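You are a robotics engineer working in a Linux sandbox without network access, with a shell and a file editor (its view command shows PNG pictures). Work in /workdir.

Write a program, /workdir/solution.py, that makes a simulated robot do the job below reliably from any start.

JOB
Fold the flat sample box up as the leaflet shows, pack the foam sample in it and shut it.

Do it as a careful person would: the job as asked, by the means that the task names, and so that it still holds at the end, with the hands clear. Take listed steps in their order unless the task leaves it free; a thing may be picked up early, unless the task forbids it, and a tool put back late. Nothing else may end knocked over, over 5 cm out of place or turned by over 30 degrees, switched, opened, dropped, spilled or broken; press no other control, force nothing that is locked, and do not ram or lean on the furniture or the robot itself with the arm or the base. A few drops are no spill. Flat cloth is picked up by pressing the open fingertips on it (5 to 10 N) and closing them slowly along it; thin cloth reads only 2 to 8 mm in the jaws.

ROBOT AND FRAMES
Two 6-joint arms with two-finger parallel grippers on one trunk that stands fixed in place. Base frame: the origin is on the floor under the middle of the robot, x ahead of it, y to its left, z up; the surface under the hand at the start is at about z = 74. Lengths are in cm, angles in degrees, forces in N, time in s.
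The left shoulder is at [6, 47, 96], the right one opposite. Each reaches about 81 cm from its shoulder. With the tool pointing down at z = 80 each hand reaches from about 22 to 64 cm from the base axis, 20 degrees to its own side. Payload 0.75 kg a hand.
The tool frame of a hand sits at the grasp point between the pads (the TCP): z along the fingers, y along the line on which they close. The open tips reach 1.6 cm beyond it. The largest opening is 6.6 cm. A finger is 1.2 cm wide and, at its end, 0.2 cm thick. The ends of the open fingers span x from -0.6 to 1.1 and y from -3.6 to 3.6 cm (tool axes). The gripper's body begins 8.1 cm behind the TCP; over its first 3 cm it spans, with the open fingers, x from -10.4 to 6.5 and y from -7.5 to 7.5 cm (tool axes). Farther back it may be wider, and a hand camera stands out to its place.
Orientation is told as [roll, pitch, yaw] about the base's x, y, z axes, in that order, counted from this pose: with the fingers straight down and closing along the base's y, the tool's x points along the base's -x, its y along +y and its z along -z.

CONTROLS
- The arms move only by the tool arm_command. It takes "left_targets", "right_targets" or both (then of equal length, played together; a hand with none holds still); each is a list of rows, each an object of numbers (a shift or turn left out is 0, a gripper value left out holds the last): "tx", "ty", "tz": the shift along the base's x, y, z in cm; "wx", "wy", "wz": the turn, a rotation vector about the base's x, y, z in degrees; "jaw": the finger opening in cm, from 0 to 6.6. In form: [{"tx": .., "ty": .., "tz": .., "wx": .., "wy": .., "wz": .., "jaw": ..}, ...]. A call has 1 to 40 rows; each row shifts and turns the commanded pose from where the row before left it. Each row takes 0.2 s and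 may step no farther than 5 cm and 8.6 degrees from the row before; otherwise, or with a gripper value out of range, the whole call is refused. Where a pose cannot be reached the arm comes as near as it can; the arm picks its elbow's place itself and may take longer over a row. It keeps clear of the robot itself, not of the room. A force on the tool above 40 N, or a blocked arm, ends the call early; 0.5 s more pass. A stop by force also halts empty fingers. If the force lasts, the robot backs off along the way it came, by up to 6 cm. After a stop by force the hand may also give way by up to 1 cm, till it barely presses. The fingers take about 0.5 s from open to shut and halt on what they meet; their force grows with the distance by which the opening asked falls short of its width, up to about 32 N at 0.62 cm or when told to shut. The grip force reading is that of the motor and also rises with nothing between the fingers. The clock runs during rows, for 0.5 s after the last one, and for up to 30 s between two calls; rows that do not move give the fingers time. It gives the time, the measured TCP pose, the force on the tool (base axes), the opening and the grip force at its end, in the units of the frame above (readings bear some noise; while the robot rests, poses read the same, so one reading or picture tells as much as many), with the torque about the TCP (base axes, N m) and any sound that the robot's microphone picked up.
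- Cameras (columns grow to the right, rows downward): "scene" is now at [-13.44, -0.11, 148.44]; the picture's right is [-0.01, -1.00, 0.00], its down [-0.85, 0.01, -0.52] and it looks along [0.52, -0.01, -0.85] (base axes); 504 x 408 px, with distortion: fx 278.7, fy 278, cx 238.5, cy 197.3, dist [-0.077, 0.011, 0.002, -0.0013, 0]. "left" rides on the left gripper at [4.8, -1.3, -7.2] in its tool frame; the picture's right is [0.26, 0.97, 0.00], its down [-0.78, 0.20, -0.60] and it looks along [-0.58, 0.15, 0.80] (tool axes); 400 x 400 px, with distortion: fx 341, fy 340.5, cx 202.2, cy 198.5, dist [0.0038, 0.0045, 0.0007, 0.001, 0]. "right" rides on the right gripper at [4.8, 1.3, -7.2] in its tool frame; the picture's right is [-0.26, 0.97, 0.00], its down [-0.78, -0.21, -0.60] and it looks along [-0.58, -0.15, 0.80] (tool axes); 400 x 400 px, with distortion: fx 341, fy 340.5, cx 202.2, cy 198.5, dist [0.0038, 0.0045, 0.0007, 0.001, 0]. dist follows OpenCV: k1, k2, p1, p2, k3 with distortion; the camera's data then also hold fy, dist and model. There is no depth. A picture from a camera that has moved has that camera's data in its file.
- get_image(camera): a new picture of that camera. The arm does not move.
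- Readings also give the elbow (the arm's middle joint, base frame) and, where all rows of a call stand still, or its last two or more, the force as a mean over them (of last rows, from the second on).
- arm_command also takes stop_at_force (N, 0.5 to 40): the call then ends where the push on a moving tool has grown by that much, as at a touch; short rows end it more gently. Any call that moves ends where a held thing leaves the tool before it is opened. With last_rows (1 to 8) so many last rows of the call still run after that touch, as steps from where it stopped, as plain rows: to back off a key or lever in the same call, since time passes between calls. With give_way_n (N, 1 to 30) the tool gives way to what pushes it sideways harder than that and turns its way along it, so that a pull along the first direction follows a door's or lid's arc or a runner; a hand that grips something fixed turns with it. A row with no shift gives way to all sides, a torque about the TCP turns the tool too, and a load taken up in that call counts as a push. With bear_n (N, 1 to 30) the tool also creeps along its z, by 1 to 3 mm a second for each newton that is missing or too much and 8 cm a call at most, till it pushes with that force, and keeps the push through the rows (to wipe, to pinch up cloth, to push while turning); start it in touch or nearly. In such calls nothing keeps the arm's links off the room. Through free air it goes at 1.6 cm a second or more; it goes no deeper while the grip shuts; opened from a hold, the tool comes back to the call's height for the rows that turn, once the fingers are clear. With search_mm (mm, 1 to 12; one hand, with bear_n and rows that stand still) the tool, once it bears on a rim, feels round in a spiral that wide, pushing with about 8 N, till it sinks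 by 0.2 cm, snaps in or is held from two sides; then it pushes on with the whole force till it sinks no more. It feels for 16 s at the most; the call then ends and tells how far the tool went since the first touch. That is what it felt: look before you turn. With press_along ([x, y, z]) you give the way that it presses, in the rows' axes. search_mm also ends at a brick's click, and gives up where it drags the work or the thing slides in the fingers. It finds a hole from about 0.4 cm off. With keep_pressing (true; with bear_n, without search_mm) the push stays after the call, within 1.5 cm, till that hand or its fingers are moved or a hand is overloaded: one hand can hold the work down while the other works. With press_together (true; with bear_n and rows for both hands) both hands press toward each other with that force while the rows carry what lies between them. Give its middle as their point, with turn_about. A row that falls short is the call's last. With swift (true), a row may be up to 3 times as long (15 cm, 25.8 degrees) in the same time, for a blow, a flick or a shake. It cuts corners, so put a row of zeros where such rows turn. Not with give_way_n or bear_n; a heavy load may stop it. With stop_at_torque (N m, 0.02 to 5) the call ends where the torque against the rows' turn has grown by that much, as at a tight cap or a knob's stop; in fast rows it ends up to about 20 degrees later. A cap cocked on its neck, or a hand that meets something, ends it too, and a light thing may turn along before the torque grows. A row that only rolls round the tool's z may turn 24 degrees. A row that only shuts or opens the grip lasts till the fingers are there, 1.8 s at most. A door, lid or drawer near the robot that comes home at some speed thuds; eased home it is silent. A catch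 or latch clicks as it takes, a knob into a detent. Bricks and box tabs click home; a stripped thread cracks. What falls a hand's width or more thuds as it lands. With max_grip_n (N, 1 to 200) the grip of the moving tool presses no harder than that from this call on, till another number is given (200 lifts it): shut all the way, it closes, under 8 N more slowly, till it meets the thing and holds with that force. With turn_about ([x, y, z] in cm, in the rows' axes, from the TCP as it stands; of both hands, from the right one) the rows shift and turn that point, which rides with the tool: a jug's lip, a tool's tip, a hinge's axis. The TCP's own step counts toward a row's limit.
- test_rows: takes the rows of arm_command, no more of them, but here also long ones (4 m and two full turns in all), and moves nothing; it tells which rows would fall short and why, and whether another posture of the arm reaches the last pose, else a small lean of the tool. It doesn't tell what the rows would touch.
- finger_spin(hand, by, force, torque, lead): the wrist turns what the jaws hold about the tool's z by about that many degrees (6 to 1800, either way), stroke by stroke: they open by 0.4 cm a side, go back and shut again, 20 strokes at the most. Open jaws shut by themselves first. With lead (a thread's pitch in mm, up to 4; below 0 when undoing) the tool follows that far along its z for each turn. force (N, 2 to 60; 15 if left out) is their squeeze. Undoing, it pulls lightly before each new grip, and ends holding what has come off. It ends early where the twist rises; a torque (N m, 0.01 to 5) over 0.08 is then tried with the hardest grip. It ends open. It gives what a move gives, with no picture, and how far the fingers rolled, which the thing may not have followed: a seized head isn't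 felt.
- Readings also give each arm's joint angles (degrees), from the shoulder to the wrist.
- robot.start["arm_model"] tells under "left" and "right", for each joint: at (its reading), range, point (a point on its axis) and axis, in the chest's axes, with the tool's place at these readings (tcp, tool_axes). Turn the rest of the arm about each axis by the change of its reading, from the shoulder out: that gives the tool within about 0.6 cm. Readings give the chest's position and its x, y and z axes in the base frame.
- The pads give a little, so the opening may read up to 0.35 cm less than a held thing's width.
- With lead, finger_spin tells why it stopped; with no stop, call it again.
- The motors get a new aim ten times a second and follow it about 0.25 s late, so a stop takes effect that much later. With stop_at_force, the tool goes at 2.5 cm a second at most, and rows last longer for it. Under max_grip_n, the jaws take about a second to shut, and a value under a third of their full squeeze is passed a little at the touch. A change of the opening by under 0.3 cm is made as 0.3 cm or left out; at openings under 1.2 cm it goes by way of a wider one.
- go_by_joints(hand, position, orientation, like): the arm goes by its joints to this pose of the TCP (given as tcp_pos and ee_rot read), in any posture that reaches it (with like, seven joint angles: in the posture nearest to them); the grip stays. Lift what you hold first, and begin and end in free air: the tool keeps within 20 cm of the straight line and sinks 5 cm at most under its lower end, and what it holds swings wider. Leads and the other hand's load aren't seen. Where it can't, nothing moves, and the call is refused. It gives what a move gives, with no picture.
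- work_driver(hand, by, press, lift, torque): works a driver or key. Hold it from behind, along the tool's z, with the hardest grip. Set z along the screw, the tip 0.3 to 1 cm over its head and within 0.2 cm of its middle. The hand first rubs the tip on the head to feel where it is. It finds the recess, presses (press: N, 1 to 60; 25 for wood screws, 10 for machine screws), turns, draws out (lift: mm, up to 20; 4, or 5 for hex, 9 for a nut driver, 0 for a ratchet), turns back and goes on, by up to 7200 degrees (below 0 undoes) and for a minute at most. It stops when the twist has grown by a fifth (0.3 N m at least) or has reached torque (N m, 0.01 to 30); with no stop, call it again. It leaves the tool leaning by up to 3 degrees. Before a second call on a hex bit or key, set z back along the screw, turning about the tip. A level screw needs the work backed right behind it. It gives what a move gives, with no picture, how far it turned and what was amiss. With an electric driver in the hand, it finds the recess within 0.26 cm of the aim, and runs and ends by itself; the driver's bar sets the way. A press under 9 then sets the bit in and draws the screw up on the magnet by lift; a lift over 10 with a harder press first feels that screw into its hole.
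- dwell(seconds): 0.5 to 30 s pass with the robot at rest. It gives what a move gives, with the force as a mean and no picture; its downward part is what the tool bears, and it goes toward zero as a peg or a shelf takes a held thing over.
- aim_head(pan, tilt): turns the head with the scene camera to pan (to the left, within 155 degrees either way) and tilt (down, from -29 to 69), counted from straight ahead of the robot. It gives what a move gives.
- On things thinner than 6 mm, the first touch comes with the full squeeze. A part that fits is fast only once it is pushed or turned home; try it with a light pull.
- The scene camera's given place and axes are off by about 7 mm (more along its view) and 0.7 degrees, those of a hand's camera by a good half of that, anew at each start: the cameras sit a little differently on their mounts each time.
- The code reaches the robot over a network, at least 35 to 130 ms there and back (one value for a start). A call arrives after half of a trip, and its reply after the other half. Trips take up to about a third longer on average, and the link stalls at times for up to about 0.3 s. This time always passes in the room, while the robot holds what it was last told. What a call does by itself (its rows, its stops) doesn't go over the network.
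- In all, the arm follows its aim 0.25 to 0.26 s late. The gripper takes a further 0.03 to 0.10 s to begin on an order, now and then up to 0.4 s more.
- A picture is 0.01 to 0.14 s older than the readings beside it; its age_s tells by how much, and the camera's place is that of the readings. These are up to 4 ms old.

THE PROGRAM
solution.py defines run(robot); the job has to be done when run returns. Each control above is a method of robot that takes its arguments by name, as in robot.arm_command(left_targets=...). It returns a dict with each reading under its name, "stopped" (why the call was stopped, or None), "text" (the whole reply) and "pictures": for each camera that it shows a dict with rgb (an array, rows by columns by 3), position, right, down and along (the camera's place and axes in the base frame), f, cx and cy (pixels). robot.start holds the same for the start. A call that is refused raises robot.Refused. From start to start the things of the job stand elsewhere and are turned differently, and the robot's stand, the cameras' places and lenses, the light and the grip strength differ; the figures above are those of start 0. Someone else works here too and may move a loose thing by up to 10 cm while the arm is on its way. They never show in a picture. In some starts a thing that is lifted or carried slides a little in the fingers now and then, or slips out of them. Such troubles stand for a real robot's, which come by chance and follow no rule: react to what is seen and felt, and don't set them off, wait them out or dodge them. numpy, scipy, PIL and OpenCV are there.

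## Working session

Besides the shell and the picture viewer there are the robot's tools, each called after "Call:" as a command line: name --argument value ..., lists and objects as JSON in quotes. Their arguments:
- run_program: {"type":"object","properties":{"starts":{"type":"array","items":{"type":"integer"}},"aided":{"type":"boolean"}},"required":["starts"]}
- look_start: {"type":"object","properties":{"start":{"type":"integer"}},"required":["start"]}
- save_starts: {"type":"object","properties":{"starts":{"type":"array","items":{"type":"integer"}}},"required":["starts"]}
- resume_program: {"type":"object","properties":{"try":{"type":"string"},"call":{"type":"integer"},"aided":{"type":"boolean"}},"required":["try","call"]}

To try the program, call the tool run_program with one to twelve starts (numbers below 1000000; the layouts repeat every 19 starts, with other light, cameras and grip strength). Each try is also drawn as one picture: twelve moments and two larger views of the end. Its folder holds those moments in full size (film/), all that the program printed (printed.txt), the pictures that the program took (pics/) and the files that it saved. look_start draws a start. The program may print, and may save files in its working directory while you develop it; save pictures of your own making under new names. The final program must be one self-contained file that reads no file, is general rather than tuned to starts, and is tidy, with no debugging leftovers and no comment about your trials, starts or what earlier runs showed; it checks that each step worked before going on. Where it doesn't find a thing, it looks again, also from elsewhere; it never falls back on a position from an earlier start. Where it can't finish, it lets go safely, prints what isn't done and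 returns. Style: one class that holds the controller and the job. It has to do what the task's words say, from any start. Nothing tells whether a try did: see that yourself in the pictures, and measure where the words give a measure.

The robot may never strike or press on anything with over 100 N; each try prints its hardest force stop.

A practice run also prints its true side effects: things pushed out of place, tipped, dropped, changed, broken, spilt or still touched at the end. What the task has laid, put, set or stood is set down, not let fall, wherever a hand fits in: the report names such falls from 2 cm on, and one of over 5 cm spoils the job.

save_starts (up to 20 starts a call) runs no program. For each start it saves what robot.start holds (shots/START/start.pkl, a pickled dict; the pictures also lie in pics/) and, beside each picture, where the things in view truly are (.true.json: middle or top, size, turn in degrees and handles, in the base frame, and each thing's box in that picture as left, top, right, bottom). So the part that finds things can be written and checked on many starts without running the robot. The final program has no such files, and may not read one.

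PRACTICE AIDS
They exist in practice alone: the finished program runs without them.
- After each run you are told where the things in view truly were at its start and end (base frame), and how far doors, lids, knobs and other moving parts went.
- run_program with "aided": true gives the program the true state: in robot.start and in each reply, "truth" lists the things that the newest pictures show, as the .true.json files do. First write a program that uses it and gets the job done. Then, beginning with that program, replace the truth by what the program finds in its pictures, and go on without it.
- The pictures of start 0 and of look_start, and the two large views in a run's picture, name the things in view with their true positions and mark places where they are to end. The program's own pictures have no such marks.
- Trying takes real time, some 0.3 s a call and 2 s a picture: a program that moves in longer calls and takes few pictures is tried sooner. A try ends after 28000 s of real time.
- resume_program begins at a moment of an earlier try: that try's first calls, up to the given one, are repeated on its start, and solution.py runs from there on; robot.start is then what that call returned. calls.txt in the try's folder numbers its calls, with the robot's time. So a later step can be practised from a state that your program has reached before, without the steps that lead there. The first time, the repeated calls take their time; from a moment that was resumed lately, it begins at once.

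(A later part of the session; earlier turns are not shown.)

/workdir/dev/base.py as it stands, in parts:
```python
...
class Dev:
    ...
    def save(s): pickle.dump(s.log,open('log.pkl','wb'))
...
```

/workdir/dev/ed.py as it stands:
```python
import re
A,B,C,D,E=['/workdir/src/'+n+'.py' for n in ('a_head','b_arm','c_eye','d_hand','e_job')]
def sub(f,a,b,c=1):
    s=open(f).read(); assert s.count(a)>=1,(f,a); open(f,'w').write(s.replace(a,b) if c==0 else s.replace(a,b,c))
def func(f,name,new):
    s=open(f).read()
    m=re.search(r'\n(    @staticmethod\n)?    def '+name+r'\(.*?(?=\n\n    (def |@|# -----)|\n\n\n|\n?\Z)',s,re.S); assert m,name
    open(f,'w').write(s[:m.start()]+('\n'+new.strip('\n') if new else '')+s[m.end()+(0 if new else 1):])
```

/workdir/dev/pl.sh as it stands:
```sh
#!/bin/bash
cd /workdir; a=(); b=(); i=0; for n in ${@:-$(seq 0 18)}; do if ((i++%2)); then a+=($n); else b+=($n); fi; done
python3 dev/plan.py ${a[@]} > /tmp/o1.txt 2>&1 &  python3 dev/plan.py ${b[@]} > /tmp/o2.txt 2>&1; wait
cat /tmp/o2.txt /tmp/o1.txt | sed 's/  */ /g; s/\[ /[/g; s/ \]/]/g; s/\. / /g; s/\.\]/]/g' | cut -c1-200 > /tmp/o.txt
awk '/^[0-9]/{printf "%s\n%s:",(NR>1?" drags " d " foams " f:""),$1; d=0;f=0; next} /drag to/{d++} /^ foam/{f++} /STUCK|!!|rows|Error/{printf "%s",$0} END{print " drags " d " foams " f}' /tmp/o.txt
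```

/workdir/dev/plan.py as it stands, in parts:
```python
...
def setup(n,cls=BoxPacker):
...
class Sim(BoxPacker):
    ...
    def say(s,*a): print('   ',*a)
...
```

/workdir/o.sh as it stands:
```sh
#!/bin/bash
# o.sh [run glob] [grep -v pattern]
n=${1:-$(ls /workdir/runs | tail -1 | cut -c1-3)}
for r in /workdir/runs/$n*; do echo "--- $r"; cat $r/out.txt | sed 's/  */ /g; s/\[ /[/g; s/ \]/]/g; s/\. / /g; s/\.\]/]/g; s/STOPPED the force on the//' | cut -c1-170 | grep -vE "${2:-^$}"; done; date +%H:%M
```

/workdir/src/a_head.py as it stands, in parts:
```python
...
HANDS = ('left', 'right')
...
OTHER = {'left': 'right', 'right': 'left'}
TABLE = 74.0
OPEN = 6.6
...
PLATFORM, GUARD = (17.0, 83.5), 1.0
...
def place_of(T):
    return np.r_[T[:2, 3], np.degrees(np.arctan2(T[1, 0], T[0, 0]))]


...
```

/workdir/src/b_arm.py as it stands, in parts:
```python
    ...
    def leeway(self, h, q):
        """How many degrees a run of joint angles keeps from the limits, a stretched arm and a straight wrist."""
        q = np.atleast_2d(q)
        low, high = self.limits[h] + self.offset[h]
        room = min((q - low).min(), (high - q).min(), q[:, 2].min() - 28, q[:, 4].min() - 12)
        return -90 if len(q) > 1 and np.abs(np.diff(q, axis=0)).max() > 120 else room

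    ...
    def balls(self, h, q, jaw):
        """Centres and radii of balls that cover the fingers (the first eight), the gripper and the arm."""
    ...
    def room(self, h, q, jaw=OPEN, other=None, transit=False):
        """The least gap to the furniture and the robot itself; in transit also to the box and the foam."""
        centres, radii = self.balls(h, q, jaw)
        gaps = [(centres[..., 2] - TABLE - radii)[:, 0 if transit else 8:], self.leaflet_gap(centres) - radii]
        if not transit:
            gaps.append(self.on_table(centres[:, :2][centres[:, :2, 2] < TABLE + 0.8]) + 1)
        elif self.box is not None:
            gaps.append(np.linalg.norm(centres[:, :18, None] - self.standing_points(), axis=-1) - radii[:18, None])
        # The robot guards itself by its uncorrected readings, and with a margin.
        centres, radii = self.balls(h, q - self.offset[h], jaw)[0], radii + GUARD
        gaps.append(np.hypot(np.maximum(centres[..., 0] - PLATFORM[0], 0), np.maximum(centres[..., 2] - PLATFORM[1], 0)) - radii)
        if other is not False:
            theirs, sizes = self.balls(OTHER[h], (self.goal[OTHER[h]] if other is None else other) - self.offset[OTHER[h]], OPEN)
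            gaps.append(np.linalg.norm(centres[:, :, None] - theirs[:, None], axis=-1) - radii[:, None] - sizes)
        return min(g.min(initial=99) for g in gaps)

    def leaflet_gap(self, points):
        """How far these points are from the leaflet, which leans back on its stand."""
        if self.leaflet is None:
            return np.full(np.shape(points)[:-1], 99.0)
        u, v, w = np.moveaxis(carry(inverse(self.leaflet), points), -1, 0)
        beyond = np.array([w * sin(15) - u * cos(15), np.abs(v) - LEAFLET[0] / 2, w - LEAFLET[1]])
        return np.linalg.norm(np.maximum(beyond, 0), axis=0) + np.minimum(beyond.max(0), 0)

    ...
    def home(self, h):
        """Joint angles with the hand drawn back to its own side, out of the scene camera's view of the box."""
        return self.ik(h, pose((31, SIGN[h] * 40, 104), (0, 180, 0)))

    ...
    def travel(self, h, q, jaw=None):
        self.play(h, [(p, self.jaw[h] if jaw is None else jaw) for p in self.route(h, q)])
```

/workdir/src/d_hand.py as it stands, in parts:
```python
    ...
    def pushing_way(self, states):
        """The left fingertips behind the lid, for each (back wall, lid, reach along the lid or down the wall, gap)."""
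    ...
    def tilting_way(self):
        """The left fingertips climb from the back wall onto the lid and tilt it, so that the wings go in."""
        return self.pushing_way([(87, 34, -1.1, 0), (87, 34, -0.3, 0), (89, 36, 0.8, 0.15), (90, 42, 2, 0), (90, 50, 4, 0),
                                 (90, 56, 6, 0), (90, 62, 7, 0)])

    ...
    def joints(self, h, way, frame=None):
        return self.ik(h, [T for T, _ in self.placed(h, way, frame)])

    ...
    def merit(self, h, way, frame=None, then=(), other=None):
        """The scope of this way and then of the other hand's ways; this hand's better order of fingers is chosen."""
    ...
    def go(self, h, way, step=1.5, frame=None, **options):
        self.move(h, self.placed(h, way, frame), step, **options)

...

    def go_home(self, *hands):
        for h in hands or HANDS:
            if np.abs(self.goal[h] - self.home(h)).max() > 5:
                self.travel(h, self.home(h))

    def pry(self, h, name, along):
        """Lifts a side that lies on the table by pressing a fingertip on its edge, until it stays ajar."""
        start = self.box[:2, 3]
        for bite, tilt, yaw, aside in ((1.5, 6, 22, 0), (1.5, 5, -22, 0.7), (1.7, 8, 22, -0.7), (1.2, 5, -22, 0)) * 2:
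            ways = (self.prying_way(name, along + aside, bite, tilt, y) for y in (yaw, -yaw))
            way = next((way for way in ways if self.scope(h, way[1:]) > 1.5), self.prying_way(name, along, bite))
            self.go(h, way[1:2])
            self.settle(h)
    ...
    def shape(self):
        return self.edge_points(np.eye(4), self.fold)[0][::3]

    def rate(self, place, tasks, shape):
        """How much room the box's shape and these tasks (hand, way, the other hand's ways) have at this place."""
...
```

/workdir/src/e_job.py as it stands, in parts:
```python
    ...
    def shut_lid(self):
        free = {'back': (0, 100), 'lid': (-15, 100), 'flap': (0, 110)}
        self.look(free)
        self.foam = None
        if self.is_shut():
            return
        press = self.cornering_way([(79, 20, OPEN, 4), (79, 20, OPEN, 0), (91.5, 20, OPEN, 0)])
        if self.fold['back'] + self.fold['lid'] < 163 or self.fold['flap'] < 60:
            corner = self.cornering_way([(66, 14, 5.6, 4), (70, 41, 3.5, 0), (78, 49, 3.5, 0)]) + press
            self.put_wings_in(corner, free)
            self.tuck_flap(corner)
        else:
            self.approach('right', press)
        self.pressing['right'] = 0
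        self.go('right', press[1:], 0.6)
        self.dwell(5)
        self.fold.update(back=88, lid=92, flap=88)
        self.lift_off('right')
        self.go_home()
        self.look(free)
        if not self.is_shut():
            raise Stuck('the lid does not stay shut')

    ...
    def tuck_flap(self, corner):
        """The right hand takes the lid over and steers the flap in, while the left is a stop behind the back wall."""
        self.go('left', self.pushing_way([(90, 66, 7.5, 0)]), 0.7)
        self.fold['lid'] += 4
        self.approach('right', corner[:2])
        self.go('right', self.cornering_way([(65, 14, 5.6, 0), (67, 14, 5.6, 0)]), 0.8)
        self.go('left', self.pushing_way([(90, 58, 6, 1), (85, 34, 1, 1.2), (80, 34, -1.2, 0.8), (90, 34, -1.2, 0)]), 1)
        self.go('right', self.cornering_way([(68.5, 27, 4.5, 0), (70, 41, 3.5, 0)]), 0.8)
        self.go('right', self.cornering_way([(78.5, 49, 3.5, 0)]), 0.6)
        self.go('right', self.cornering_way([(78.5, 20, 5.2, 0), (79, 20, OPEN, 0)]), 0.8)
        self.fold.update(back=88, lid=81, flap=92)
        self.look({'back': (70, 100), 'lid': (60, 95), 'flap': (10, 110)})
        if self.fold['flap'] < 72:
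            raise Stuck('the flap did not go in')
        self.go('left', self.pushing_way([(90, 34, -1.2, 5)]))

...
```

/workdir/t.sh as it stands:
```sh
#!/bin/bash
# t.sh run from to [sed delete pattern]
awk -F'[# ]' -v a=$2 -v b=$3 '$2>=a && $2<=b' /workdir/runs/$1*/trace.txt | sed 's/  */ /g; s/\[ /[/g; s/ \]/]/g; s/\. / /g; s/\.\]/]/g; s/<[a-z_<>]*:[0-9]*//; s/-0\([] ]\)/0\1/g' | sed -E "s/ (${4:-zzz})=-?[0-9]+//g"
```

```bash
cd /workdir && ./o.sh 081; ./t.sh 081 362 390 'fs|ns|nfe|ffe|nbe|fbe|front|top|inner|fw|nw'
```

```text
--- /workdir/runs/081_start4
== shut_lid call 333 t=749 cpu=1
 #334 look 512/5 [34.9 1.1 6.4] back=18(16) lid=19(20) flap=82(69) fbe=78(88)
 arranged shut 0s
 #336 look 509/5 [34.9 1.1 6.4] err[-0.7 -0.1 -0.5] flap=82(69) fbe=78(88)
 #355 look 418/15 [35.1 1.1 6.4] err[-0.6 -0 -0.5] back=84 lid=32(32) flap=65(68)
 #363 look 239/18 [35.1 1.1 6.5] back=90 lid=61(60) flap=62(68)
 #378 look 260/8 [35.3 0.2 6.4] back=87 lid=82(82) flap=80(93)
 #386 look 360/1 [34.8 0.1 6.8] back=87 lid=95 flap=88(86)
end 386 835.6 cpu=7
#386 final top=91 inner=88 flap=86
03:20
#362 put_wings_in:1741 l:[-0.2 3.3 8.4] miss[0.2 -0.5 0.3] j3.0 [35.6 1.2 6.6] lid=60 flap=68
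#364 put_wings_in:1747 r:[-0.1 -15.5 11.5] miss[0 -0.1 -0.3] j6.61 lid=60 flap=68
#365 tuck_flap:1751 l:[-0.2 2.3 8.3] miss[0.3 -0.2 0.1] j2.96 lid=62 flap=68
#366 travel:444 r:[0.1 -7 13.9] miss[-0.1 0.3 0.5] j5.59 lid=66 flap=69
#367 tuck_flap:1754 r:[0.1 -6.6 10.8] miss[-0.1 -0.1 -0.2] j5.59 lid=69 flap=74
#368 tuck_flap:1754 r:[0 -6.9 10] miss[0 0 0.1] j5.59 lid=70 flap=74
#369 tuck_flap:1755 l:[-0.1 4.7 9.2] miss[0.1 -0.3 0.2] j2.96 lid=71 flap=74
#370 tuck_flap:1755 l:[-0.4 11 6] miss[0.5 -1 0.7] j2.96 lid=71 flap=74
#371 tuck_flap:1755 l:[-0.5 11.2 3.8] miss[0.5 -0.4 -0.1] j2.96 lid=71 flap=74
#372 tuck_flap:1755 l:[-0.7 9.3 4.2] miss[0.7 0 -0.1] j2.96 lid=71 flap=74
#373 tuck_flap:1756 r:[0.1 -6.3 9.6] miss[-0.1 0 -0.2] j4.48 lid=72 flap=89
#374 tuck_flap:1756 r:[0.1 -5.8 8.7] miss[-0.1 0 0.3] j3.5 lid=76 flap=116
#375 tuck_flap:1757 r:[0.1 -6.2 6.9] miss[-0.1 0.1 -0.1] j3.5 lid=82 flap=114
#376 tuck_flap:1758 r:[-0.5 -7.4 7.2] miss[0.5 0 0] j5.21 lid=82 flap=93
#377 tuck_flap:1758 r:[0.1 -8.2 6.8] miss[-0.1 0.1 0.1] j6.57 lid=82 flap=93
#379 tuck_flap:1763 l:[-0.6 14.3 4.4] miss[0.6 0 -0.4] j2.96 lid=83 flap=93
#380 shut_lid:1722 r:[-0.1 -8 7] miss[0.1 -0.1 -0.1] j6.57 lid=83 flap=92
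#381 shut_lid:1722 r:[0 -8.2 3.8] miss[0 -0.2 0] j6.57 lid=94 flap=86
#383 lift_off:1155 r:[0 -8.3 10.9] miss[0 -0.1 -0.1] j6.57 lid=94 flap=86
#384 travel:444 l:[-0.4 39.8 29.1] miss[0.3 0.3 -0.7] j2.96 lid=94 flap=86
#385 travel:444 r:[-9.5 -39.5 28.5] miss[0.4 0.1 -0.1] j6.57 flap=86
```

```bash
cd /workdir && python3 -c "
from PIL import Image
im=Image.open('runs/081_start4/film.png'); im.crop((0,600,1280,1000)).save('/tmp/a.png')"
python3 - <<'EOF'
exec(open('/workdir/dev/ed.py').read())
sub(E,"[(66, 14, 5.6, 4), (70, 41, 3.5, 0), (78, 49, 3.5, 0)]","[(62, 13, 5.7, 4), (67, 38, 3.5, 0), (77, 48, 3.5, 0)]")
sub(E,"""        self.go('left', self.pushing_way([(90, 66, 7.5, 0)]), 0.7)
        self.fold['lid'] += 4
""","")
sub(E,"[(65, 14, 5.6, 0), (67, 14, 5.6, 0)]","[(62, 13, 5.7, 0), (64, 13, 5.7, 0)]")
sub(E,"[(68.5, 27, 4.5, 0), (70, 41, 3.5, 0)]","[(65.5, 24, 4.5, 0), (67, 38, 3.5, 0)]")
sub(E,"[(78.5, 49, 3.5, 0)]","[(77, 48, 3.5, 0)]")
sub(E,"[(78.5, 20, 5.2, 0), (79","[(78, 20, 5.2, 0), (79")
sub(D,"(90, 62, 7, 0)])","(90, 63, 7, 0)])")
EOF
dev/pl.sh
```

```text
0: !! right leeway 27 room 0.4 ['latch:1602', 'fold_front:1564', '<module>:48'] !! right leeway 27 room 0.2 ['latch:1607', 'fold_front:1564', '<module>:48'] !! right leeway 15 room -0.6 ['carry_foam:1364', 'carry_foam:38', 'pack_foam:1703'] rows 3020 drags 8 foams 3
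2: !! right leeway 20 room 0.4 ['latch:1602', 'fold_front:1564', '<module>:48'] !! right leeway 20 room 0.2 ['latch:1607', 'fold_front:1564', '<module>:48'] rows 2838 drags 7 foams 2
4: !! right leeway 20 room 0.4 ['latch:1602', 'fold_front:1564', '<module>:48'] !! right leeway 20 room 0.2 ['latch:1607', 'fold_front:1564', '<module>:48'] rows 2604 drags 4 foams 2
6: !! right leeway 20 room 0.4 ['latch:1602', 'fold_front:1564', '<module>:48'] !! right leeway 20 room 0.2 ['latch:1607', 'fold_front:1564', '<module>:48'] rows 2656 drags 6 foams 2
8: !! right leeway 15 room 0.4 ['latch:1602', 'fold_front:1564', '<module>:48'] !! right leeway 15 room 0.2 ['latch:1607', 'fold_front:1564', '<module>:48'] !! left leeway 36 room -0.7 ['roll:1191', 'prepare_lid:1632', '<module>:48'] !! left leeway 43 room 0.0 ['roll:1193', 'prepare_lid:1632', '<module>:48'] !! left leeway 24 room 0.1 ['roll:1198', 'prepare_lid:1632', '<module>:48'] STUCK pack_foam no hand can carry the foam ['<module>:48', 'pack_foam:1703', 'carry_foam:38', 'carry_foam:1338'] drags 8 foams 1
10: !! right leeway 20 room 0.4 ['latch:1602', 'fold_front:1564', '<module>:48'] !! right leeway 20 room 0.2 ['latch:1607', 'fold_front:1564', '<module>:48'] rows 2719 drags 5 foams 2
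12: !! right leeway 21 room 0.4 ['latch:1602', 'fold_front:1564', '<module>:48'] !! right leeway 21 room 0.2 ['latch:1607', 'fold_front:1564', '<module>:48'] rows 2726 drags 5 foams 3
14: !! right leeway 19 room 0.4 ['latch:1602', 'fold_front:1564', '<module>:48'] !! right leeway 19 room 0.2 ['latch:1607', 'fold_front:1564', '<module>:48'] rows 2896 drags 8 foams 2
16: !! right leeway 15 room 0.4 ['latch:1602', 'fold_front:1564', '<module>:48'] !! right leeway 15 room 0.2 ['latch:1607', 'fold_front:1564', '<module>:48'] STUCK fold_front the left hand finds no free way ['<module>:48', 'fold_front:1565', 'go_home:1160', 'travel:444', 'route:440'] drags 8 foams 2
18: !! right leeway 19 room 0.4 ['latch:1602', 'fold_front:1564', '<module>:48'] !! right leeway 19 room 0.2 ['latch:1607', 'fold_front:1564', '<module>:48'] rows 2795 drags 6 foams 2
1: !! right leeway 20 room 0.4 ['latch:1602', 'fold_front:1564', '<module>:48'] !! right leeway 20 room 0.2 ['latch:1607', 'fold_front:1564', '<module>:48'] rows 2705 drags 5 foams 2
3: STUCK raise_sides there is no room to work ['<module>:48', 'raise_sides:1448', 'crack_near_side:1462', 'arrange:40', 'arrange:1258'] drags 2 foams 1
5: !! right leeway 19 room 0.4 ['latch:1602', 'fold_front:1564', '<module>:48'] !! right leeway 19 room 0.2 ['latch:1607', 'fold_front:1564', '<module>:48'] rows 2925 drags 8 foams 2
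7: !! right leeway 20 room 0.4 ['latch:1602', 'fold_front:1564', '<module>:48'] !! right leeway 20 room 0.2 ['latch:1607', 'fold_front:1564', '<module>:48'] rows 2786 drags 6 foams 2
9: !! right leeway 19 room 0.4 ['latch:1602', 'fold_front:1564', '<module>:48'] !! right leeway 19 room 0.2 ['latch:1607', 'fold_front:1564', '<module>:48'] rows 2912 drags 8 foams 2
11: !! right leeway 20 room 0.4 ['latch:1602', 'fold_front:1564', '<module>:48'] !! right leeway 20 room 0.2 ['latch:1607', 'fold_front:1564', '<module>:48'] rows 2772 drags 6 foams 2
13: !! right leeway 20 room 0.4 ['latch:1602', 'fold_front:1564', '<module>:48'] !! right leeway 20 room 0.2 ['latch:1607', 'fold_front:1564', '<module>:48'] rows 2716 drags 5 foams 2
15: !! right leeway 19 room 0.4 ['latch:1602', 'fold_front:1564', '<module>:48'] !! right leeway 19 room 0.2 ['latch:1607', 'fold_front:1564', '<module>:48'] rows 2797 drags 6 foams 2
17: !! right leeway 20 room 0.4 ['latch:1602', 'fold_front:1564', '<module>:48'] !! right leeway 20 room 0.2 ['latch:1607', 'fold_front:1564', '<module>:48'] rows 2697 drags 5 foams 2
```

View /tmp/a.png

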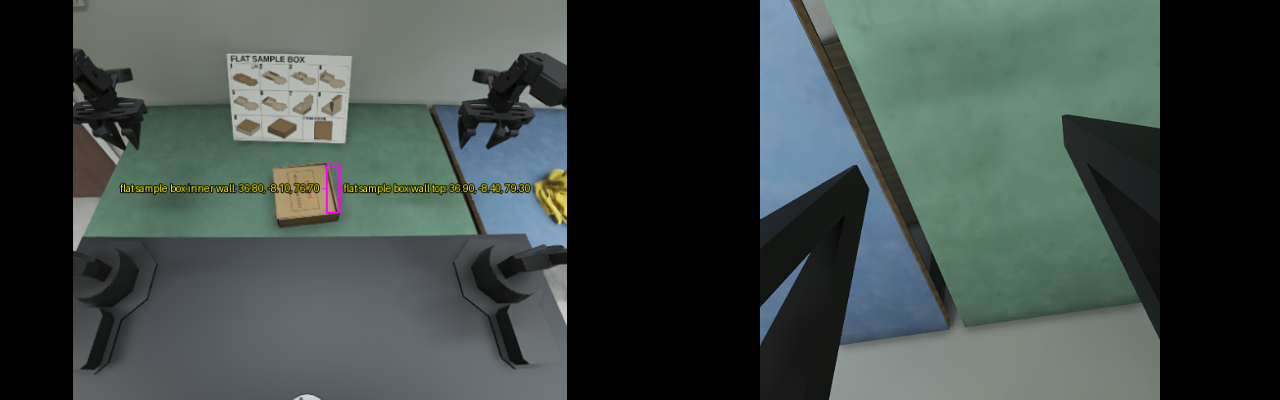

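```bash
cd /workdir && python3 - <<'EOF'
exec(open('/workdir/dev/ed.py').read())
sub(B,"""            theirs, sizes = self.balls(OTHER[h], (self.goal[OTHER[h]] if other is None else other) - self.offset[OTHER[h]], OPEN)
""","""            o = OTHER[h]
            other, opening = (self.goal[o], self.jaw[o] or 1) if other is None else (other, OPEN)
            theirs, sizes = self.balls(o, other - self.offset[o], opening)
""")
func(D,'go_home','''
    def go_home(self, *hands):
        """Draws these hands, or both, back; one that is hemmed in waits for the other."""
        hands = hands or HANDS
        for i, h in enumerate(hands + hands[:-1]):
            try:
                if np.abs(self.goal[h] - self.home(h)).max() > 5:
                    self.travel(h, self.home(h))
            except Stuck:
                if i >= len(hands) - 1:
                    raise
''')
EOF
awk '/^(3|8|0|16) \[/{p=1;print;next} /^[0-9]/{p=0} p' /tmp/o.txt | grep -v latch
```

```text
0 [31.4 1.5 -12] table [44.5 8 0] leaflet [52.2 9.1 -2] foam [34.4 -22.8 118]
 foam [34.4 -22.8 118] -> [53 -29 90]
 arranged ('right', -4.5, 5) [31.4 1.5 -12] rate 3.0 1s
 drag to [33.1 -5.8 37] got [33.1 -5.8 37]
 arranged ('left', 4, 20) [33.1 -5.8 37] rate 2.6 1s
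 foam [53 -29 90] -> [59 -35 45]
 drag to [40 -8.2 15] got [37.2 -7.3 15]
 drag to [40 -8.2 15] got [40 -8.3 15]
 drag to [40 -13.3 15] got [40 -13.3 15]
 arranged ('right', -4.5, 5) [40 -13.3 15] rate 2.7 8s
 drag to [35 -2 0] got [37 -6.5 0]
 drag to [35 -2 0] got [35 -2 -0]
 arranged ('far front ear', 2) [35 -2 -0] rate 2.2 3s
 arranged ('far back ear', 2) [35 -2 -0] rate 2.0 0s
 arranged ('near front ear', 2) [35 -2 -0] rate 1.3 1s
 arranged ('near back ear', 2) [35 -2 -0] rate 1.1 1s
 arranged front [35 -2 -0] rate 1.1 1s
 drag to [33.1 11.8 4] got [33.1 11.8 4]
 arranged lid [33.1 11.8 4] rate 2.4 1s
 drag to [35.6 1.8 4] got [35.6 1.8 4]
 arranged foam [35.6 1.8 4] rate 3.5 0s
 !! right leeway 15 room -0.6 ['carry_foam:1364', 'carry_foam:38', 'pack_foam:1703']
 foam [59 -35 45] -> [35.6 2 4]
 arranged shut [35.6 1.8 4] rate 2.4 0s
 rows 3020
8 [35.4 11.3 61] table [43 24.5 42.5] leaflet [54.3 26.7 46] foam [56.3 -8.9 170]
 foam [56.3 -8.9 170] -> [59 -26 135]
 drag to [35 -2 61] got [35 -2 61]
 arranged ('left', 4.5, 5) [35 -2 61] rate 2.3 3s
 drag to [39.4 8 31] got [39.4 8 31]
 arranged ('left', 4, 20) [39.4 8 31] rate 3.5 1s
 arranged ('left', 0, 12) [39.4 8 31] rate 2.2 0s
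 drag to [36.2 0.5 2] got [36.2 0.5 2]
 arranged ('far front ear', 2) [36.2 0.5 2] rate 2.2 1s
 arranged ('far back ear', 2) [36.2 0.5 2] rate 2.0 0s
 drag to [38.8 1.8 19] got [38.7 1.7 19]
 arranged ('near back ear', 2) [38.7 1.7 19] rate 2.0 1s
 arranged ('near front ear', 2) [38.7 1.7 19] rate 1.1 1s
 drag to [41.9 -2 7] got [41.9 -2 7]
 arranged front [41.9 -2 7] rate 1.1 1s
 drag to [31.2 8 0] got [35.5 4 7]
 drag to [34.9 4 11] got [35.5 4 11]
 arranged lid [35.5 4 11] rate 0.3 3s
 !! left leeway 36 room -0.7 ['roll:1191', 'prepare_lid:1632', '<module>:48']
 !! left leeway 43 room 0.0 ['roll:1193', 'prepare_lid:1632', '<module>:48']
 !! left leeway 24 room 0.1 ['roll:1198', 'prepare_lid:1632', '<module>:48']
 drag to [35.5 4 19] got [35.5 4 19]
 arranged foam [35.5 4 19] rate 1.9 0s
 STUCK pack_foam no hand can carry the foam ['<module>:48', 'pack_foam:1703', 'carry_foam:38', 'carry_foam:1338']
16 [26.9 8 30] table [45.5 14.5 3.5] leaflet [51 19.9 0] foam [38.3 -15.2 40]
 foam [38.3 -15.2 40] -> [56 -26 90]
 drag to [30 0.5 30] got [30 0.5 30]
 arranged ('left', 0, 12) [30 0.5 30] rate 3.5 3s
 drag to [36.2 -0.8 29] got [36.2 -0.8 29]
 arranged ('left', 4, 20) [36.2 -0.8 29] rate 3.5 1s
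 foam [56 -26 90] -> [62 -32 180]
 drag to [40 -4.5 15] got [36.2 -0.8 15]
 drag to [40 -4.5 15] got [40 -4.5 15]
 arranged ('right', -4.5, 5) [40 -4.5 15] rate 2.7 6s
 drag to [35.6 1.8 2] got [35.6 1.8 2]
 arranged ('far front ear', 2) [35.6 1.8 2] rate 2.2 1s
 drag to [35 1.8 3] got [35 1.7 3]
 arranged ('far back ear', 2) [35 1.7 3] rate 2.0 1s
 drag to [37.5 0.5 15] got [36.5 1 15]
 drag to [37.5 0.5 15] got [37.5 0.5 15]
 arranged ('near back ear', 2) [37.5 0.5 15] rate 1.8 3s
 arranged ('near front ear', 2) [37.5 0.5 15] rate 1.3 0s
 arranged front [37.5 0.5 15] rate 1.1 0s
 STUCK fold_front the left hand finds no free way ['<module>:48', 'fold_front:1565', 'go_home:1160', 'travel:444', 'route:440']
3 [32.1 6.4 14] table [43 14 0] leaflet [50.2 8.6 -2] foam [33.4 -19.2 -160]
 foam [33.4 -19.2 -160] -> [29 -35 135]
 drag to [29.4 1.8 14] got [29.4 1.8 14]
 arranged ('left', 4.5, 5) [29.4 1.8 14] rate 3.5 3s
 drag to [30.6 8 0] got [30.6 8 -0]
 STUCK raise_sides there is no room to work ['<module>:48', 'raise_sides:1448', 'crack_near_side:1462', 'arrange:40', 'arrange:1258']
```

```bash
cd /workdir && cat > dev/why.py <<'EOF'
import sys
ARGS=sys.argv[1:]; sys.argv=['x']
exec(open('/workdir/dev/plan.py').read().split("if __name__")[0])
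def parts(b,h,way,B,other):
    q=b.joints(h,way,B); jaw=max(j for _,j in way)
    c,r=b.balls(h,q,jaw); o={}
    o['lw']=b.leeway(h,q)/3; o['tab']=(c[...,2]-TABLE-r)[:,8:].min(); o['leaf']=(b.leaflet_gap(c)-r).min()
    r=r+GUARD; g=np.hypot(np.maximum(c[...,0]-PLATFORM[0],0),np.maximum(c[...,2]-PLATFORM[1],0))-r; o['plat']=g.min()
    s=''
    if other is not None:
        t,z=b.balls(OTHER[h],other,OPEN); g=np.linalg.norm(c[:,:,None]-t[:,None],axis=-1)-r[:,None]-z; o['arm']=g.min(); s=str(tuple(map(int,np.unravel_index(g.argmin(),g.shape))))
    return ' '.join(f'{k}={v:.1f}' for k,v in o.items() if v<3.5)+(s if o.get('arm',9)<3.5 else '')
class Why(Sim):
    def arrange(s,o):
        try: r=super().arrange(o)
        except Stuck:
            r=max(o,key=lambda k:s.rate(place_of(s.box),o[k],s.shape())); s.why(o[r]); raise
        if s.rate(place_of(s.box),o[r],s.shape())<1.9: s.why(o[r])
        return r
    def why(s,tasks):
        s.say('     shape',f'{s.rate(place_of(s.box),[],s.shape()):.1f}')
        for h,way,then in tasks:
            s.merit(h,way,s.box,then,other=False); t=f'{h} {parts(s,h,way,s.box,None)}'; q=s.joints(h,way[-1:],s.box)[0]
            for w in then:
                s.merit(OTHER[h],w,s.box,other=q); t+=' | '+parts(s,OTHER[h],w,s.box,q)
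            s.say('     ',t)
for n in map(int,ARGS):
    b=setup(n,Why); print(n,place_of(b.box),'table',place_of(b.table),'leaflet',place_of(b.leaflet),'foam',place_of(b.foam),flush=True)
    try:
        for st in (b.raise_sides,b.fold_ears,b.fold_front,b.prepare_lid,b.pack_foam,b.shut_lid): st()
    except Stuck as e: print('    STUCK',st.__name__,e)
EOF
(python3 dev/why.py 3 0 > /tmp/w1 & python3 dev/why.py 8 4 > /tmp/w2; wait); cat /tmp/w1 /tmp/w2 | sed 's/  */ /g'
```

```text
3 [32.1 6.4 14. ] table [43. 14. 0.] leaflet [50.2 8.6 -2. ] foam [ 33.4 -19.2 -160. ]
 foam [ 33.4 -19.2 -160. ] -> [ 29. -35. 135.]
 drag to [29.4 1.8 14. ] got [29.4 1.8 14. ]
 arranged ('left', 4.5, 5) [29.4 1.8 14. ] rate 3.5 3s
 drag to [30.6 8. 0. ] got [30.6 8. -0. ]
 shape 3.5
 left lw=-0.0 plat=-3.1 | arm=2.9(4, 11, 13)
 STUCK raise_sides there is no room to work
0 [ 31.4 1.5 -12. ] table [44.5 8. 0. ] leaflet [52.2 9.1 -2. ] foam [ 34.4 -22.8 118. ]
 foam [ 34.4 -22.8 118. ] -> [ 53. -29. 90.]
 arranged ('right', -4.5, 5) [ 31.4 1.5 -12. ] rate 3.0 2s
 drag to [33.1 -5.8 37. ] got [33.1 -5.8 37. ]
 arranged ('left', 4, 20) [33.1 -5.8 37. ] rate 2.6 1s
 foam [ 53. -29. 90.] -> [ 59. -35. 45.]
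 drag to [40. -8.2 15. ] got [37.2 -7.3 15. ]
 drag to [40. -8.2 15. ] got [40. -8.3 15. ]
 drag to [ 40. -13.3 15. ] got [ 40. -13.3 15. ]
 arranged ('right', -4.5, 5) [ 40. -13.3 15. ] rate 2.7 9s
 drag to [35. -2. 0.] got [37. -6.5 0. ]
 drag to [35. -2. 0.] got [35. -2. -0.]
 arranged ('far front ear', 2) [35. -2. -0.] rate 2.2 3s
 arranged ('far back ear', 2) [35. -2. -0.] rate 2.0 0s
 arranged ('near front ear', 2) [35. -2. -0.] rate 1.3 1s
 shape 3.5
 left | plat=1.9 arm=1.3(5, 13, 12)
 arranged ('near back ear', 2) [35. -2. -0.] rate 1.1 1s
 shape 3.5
 right | plat=1.9 arm=1.1(5, 13, 12)
 arranged front [35. -2. -0.] rate 1.1 1s
 shape 3.5
 left plat=1.1 | tab=2.2 arm=2.7(4, 2, 13)
 right tab=2.2 | plat=2.5 arm=1.1(2, 8, 12)
 drag to [33.1 11.8 4. ] got [33.1 11.8 4. ]
 arranged lid [33.1 11.8 4. ] rate 2.4 1s
 drag to [35.6 1.8 4. ] got [35.6 1.8 4. ]
 arranged foam [35.6 1.8 4. ] rate 3.5 0s
 !! right leeway 15 room -0.6 ['carry_foam:1372', 'carry_foam:38', 'pack_foam:1711']
 foam [ 59. -35. 45.] -> [35.6 2. 4. ]
 arranged shut [35.6 1.8 4. ] rate 2.4 0s
8 [35.4 11.3 61. ] table [43. 24.5 42.5] leaflet [54.3 26.7 46. ] foam [ 56.3 -8.9 170. ]
 foam [ 56.3 -8.9 170. ] -> [ 59. -26. 135.]
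 drag to [35. -2. 61.] got [35. -2. 61.]
 arranged ('left', 4.5, 5) [35. -2. 61.] rate 2.3 3s
 drag to [39.4 8. 31. ] got [39.4 8. 31. ]
 arranged ('left', 4, 20) [39.4 8. 31. ] rate 3.5 2s
 arranged ('left', 0, 12) [39.4 8. 31. ] rate 2.2 0s
 drag to [36.2 0.5 2. ] got [36.2 0.5 2. ]
 arranged ('far front ear', 2) [36.2 0.5 2. ] rate 2.2 2s
 arranged ('far back ear', 2) [36.2 0.5 2. ] rate 2.0 0s
 drag to [38.8 1.8 19. ] got [38.7 1.7 19. ]
 arranged ('near back ear', 2) [38.7 1.7 19. ] rate 2.0 1s
 arranged ('near front ear', 2) [38.7 1.7 19. ] rate 1.1 1s
 shape 3.5
 left lw=1.1 | arm=1.3(5, 13, 12)
 drag to [41.9 -2. 7. ] got [41.9 -2. 7. ]
 arranged front [41.9 -2. 7. ] rate 1.1 1s
 shape 1.7
 left | tab=2.2 arm=2.7(4, 2, 13)
 right tab=2.2 | arm=1.1(2, 8, 12)
 drag to [31.2 8. 0. ] got [35.5 4. 7. ]
 drag to [34.9 4. 11. ] got [35.5 4. 11. ]
 arranged lid [35.5 4. 11. ] rate 0.3 3s
 shape 1.3
 right | leaf=0.3 | | | plat=3.0 arm=2.4(2, 11, 8) | leaf=2.8 plat=2.5
 !! left leeway 36 room -0.7 ['roll:1199', 'prepare_lid:1640', '<module>:30']
 !! left leeway 43 room 0.0 ['roll:1201', 'prepare_lid:1640', '<module>:30']
 !! left leeway 24 room 0.1 ['roll:1206', 'prepare_lid:1640', '<module>:30']
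 drag to [35.5 4. 19. ] got [35.5 4. 19. ]
 arranged foam [35.5 4. 19. ] rate 1.9 0s
 shape 1.9
 right lw=1.9
 STUCK pack_foam no hand can carry the foam
4 [36.2 4.1 10. ] table [53.5 4.5 0. ] leaflet [61. 7. -2.5] foam [ 36.8 -24.4 47. ]
 arranged ('left', 4.5, 5) [36.2 4.1 10. ] rate 3.5 0s
 drag to [40. 1.8 13. ] got [40. 1.8 13. ]
 arranged ('left', 4, 20) [40. 1.8 13. ] rate 3.5 1s
 arranged ('right', -4.5, 5) [40. 1.8 13. ] rate 2.4 0s
 arranged ('far back ear', 2) [40. 1.8 13. ] rate 2.0 0s
 foam [ 36.8 -24.4 47. ] -> [ 56. -29. 90.]
 drag to [36.2 1.8 2. ] got [36.2 1.8 2. ]
 arranged ('far front ear', 2) [36.2 1.8 2. ] rate 2.2 5s
 drag to [38.8 1.8 19. ] got [38.7 1.8 19. ]
 arranged ('near back ear', 2) [38.7 1.8 19. ] rate 2.0 2s
 arranged ('near front ear', 2) [38.7 1.8 19. ] rate 1.1 1s
 shape 3.5
 left lw=1.1 | arm=1.3(5, 13, 12)
 drag to [36.2 1.8 2. ] got [36.2 1.8 2. ]
 arranged front [36.2 1.8 2. ] rate 1.1 1s
 shape 3.5
 left plat=1.9 | tab=2.2 arm=2.7(4, 2, 13)
 right tab=2.2 | plat=3.3 arm=1.1(2, 8, 12)
 arranged lid [36.2 1.8 2. ] rate 2.4 0s
 arranged foam [36.2 1.8 2. ] rate 3.5 0s
 foam [ 56. -29. 90.] -> [ 36.2 2. -178. ]
 arranged shut [36.2 1.8 2. ] rate 2.4 0s
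```

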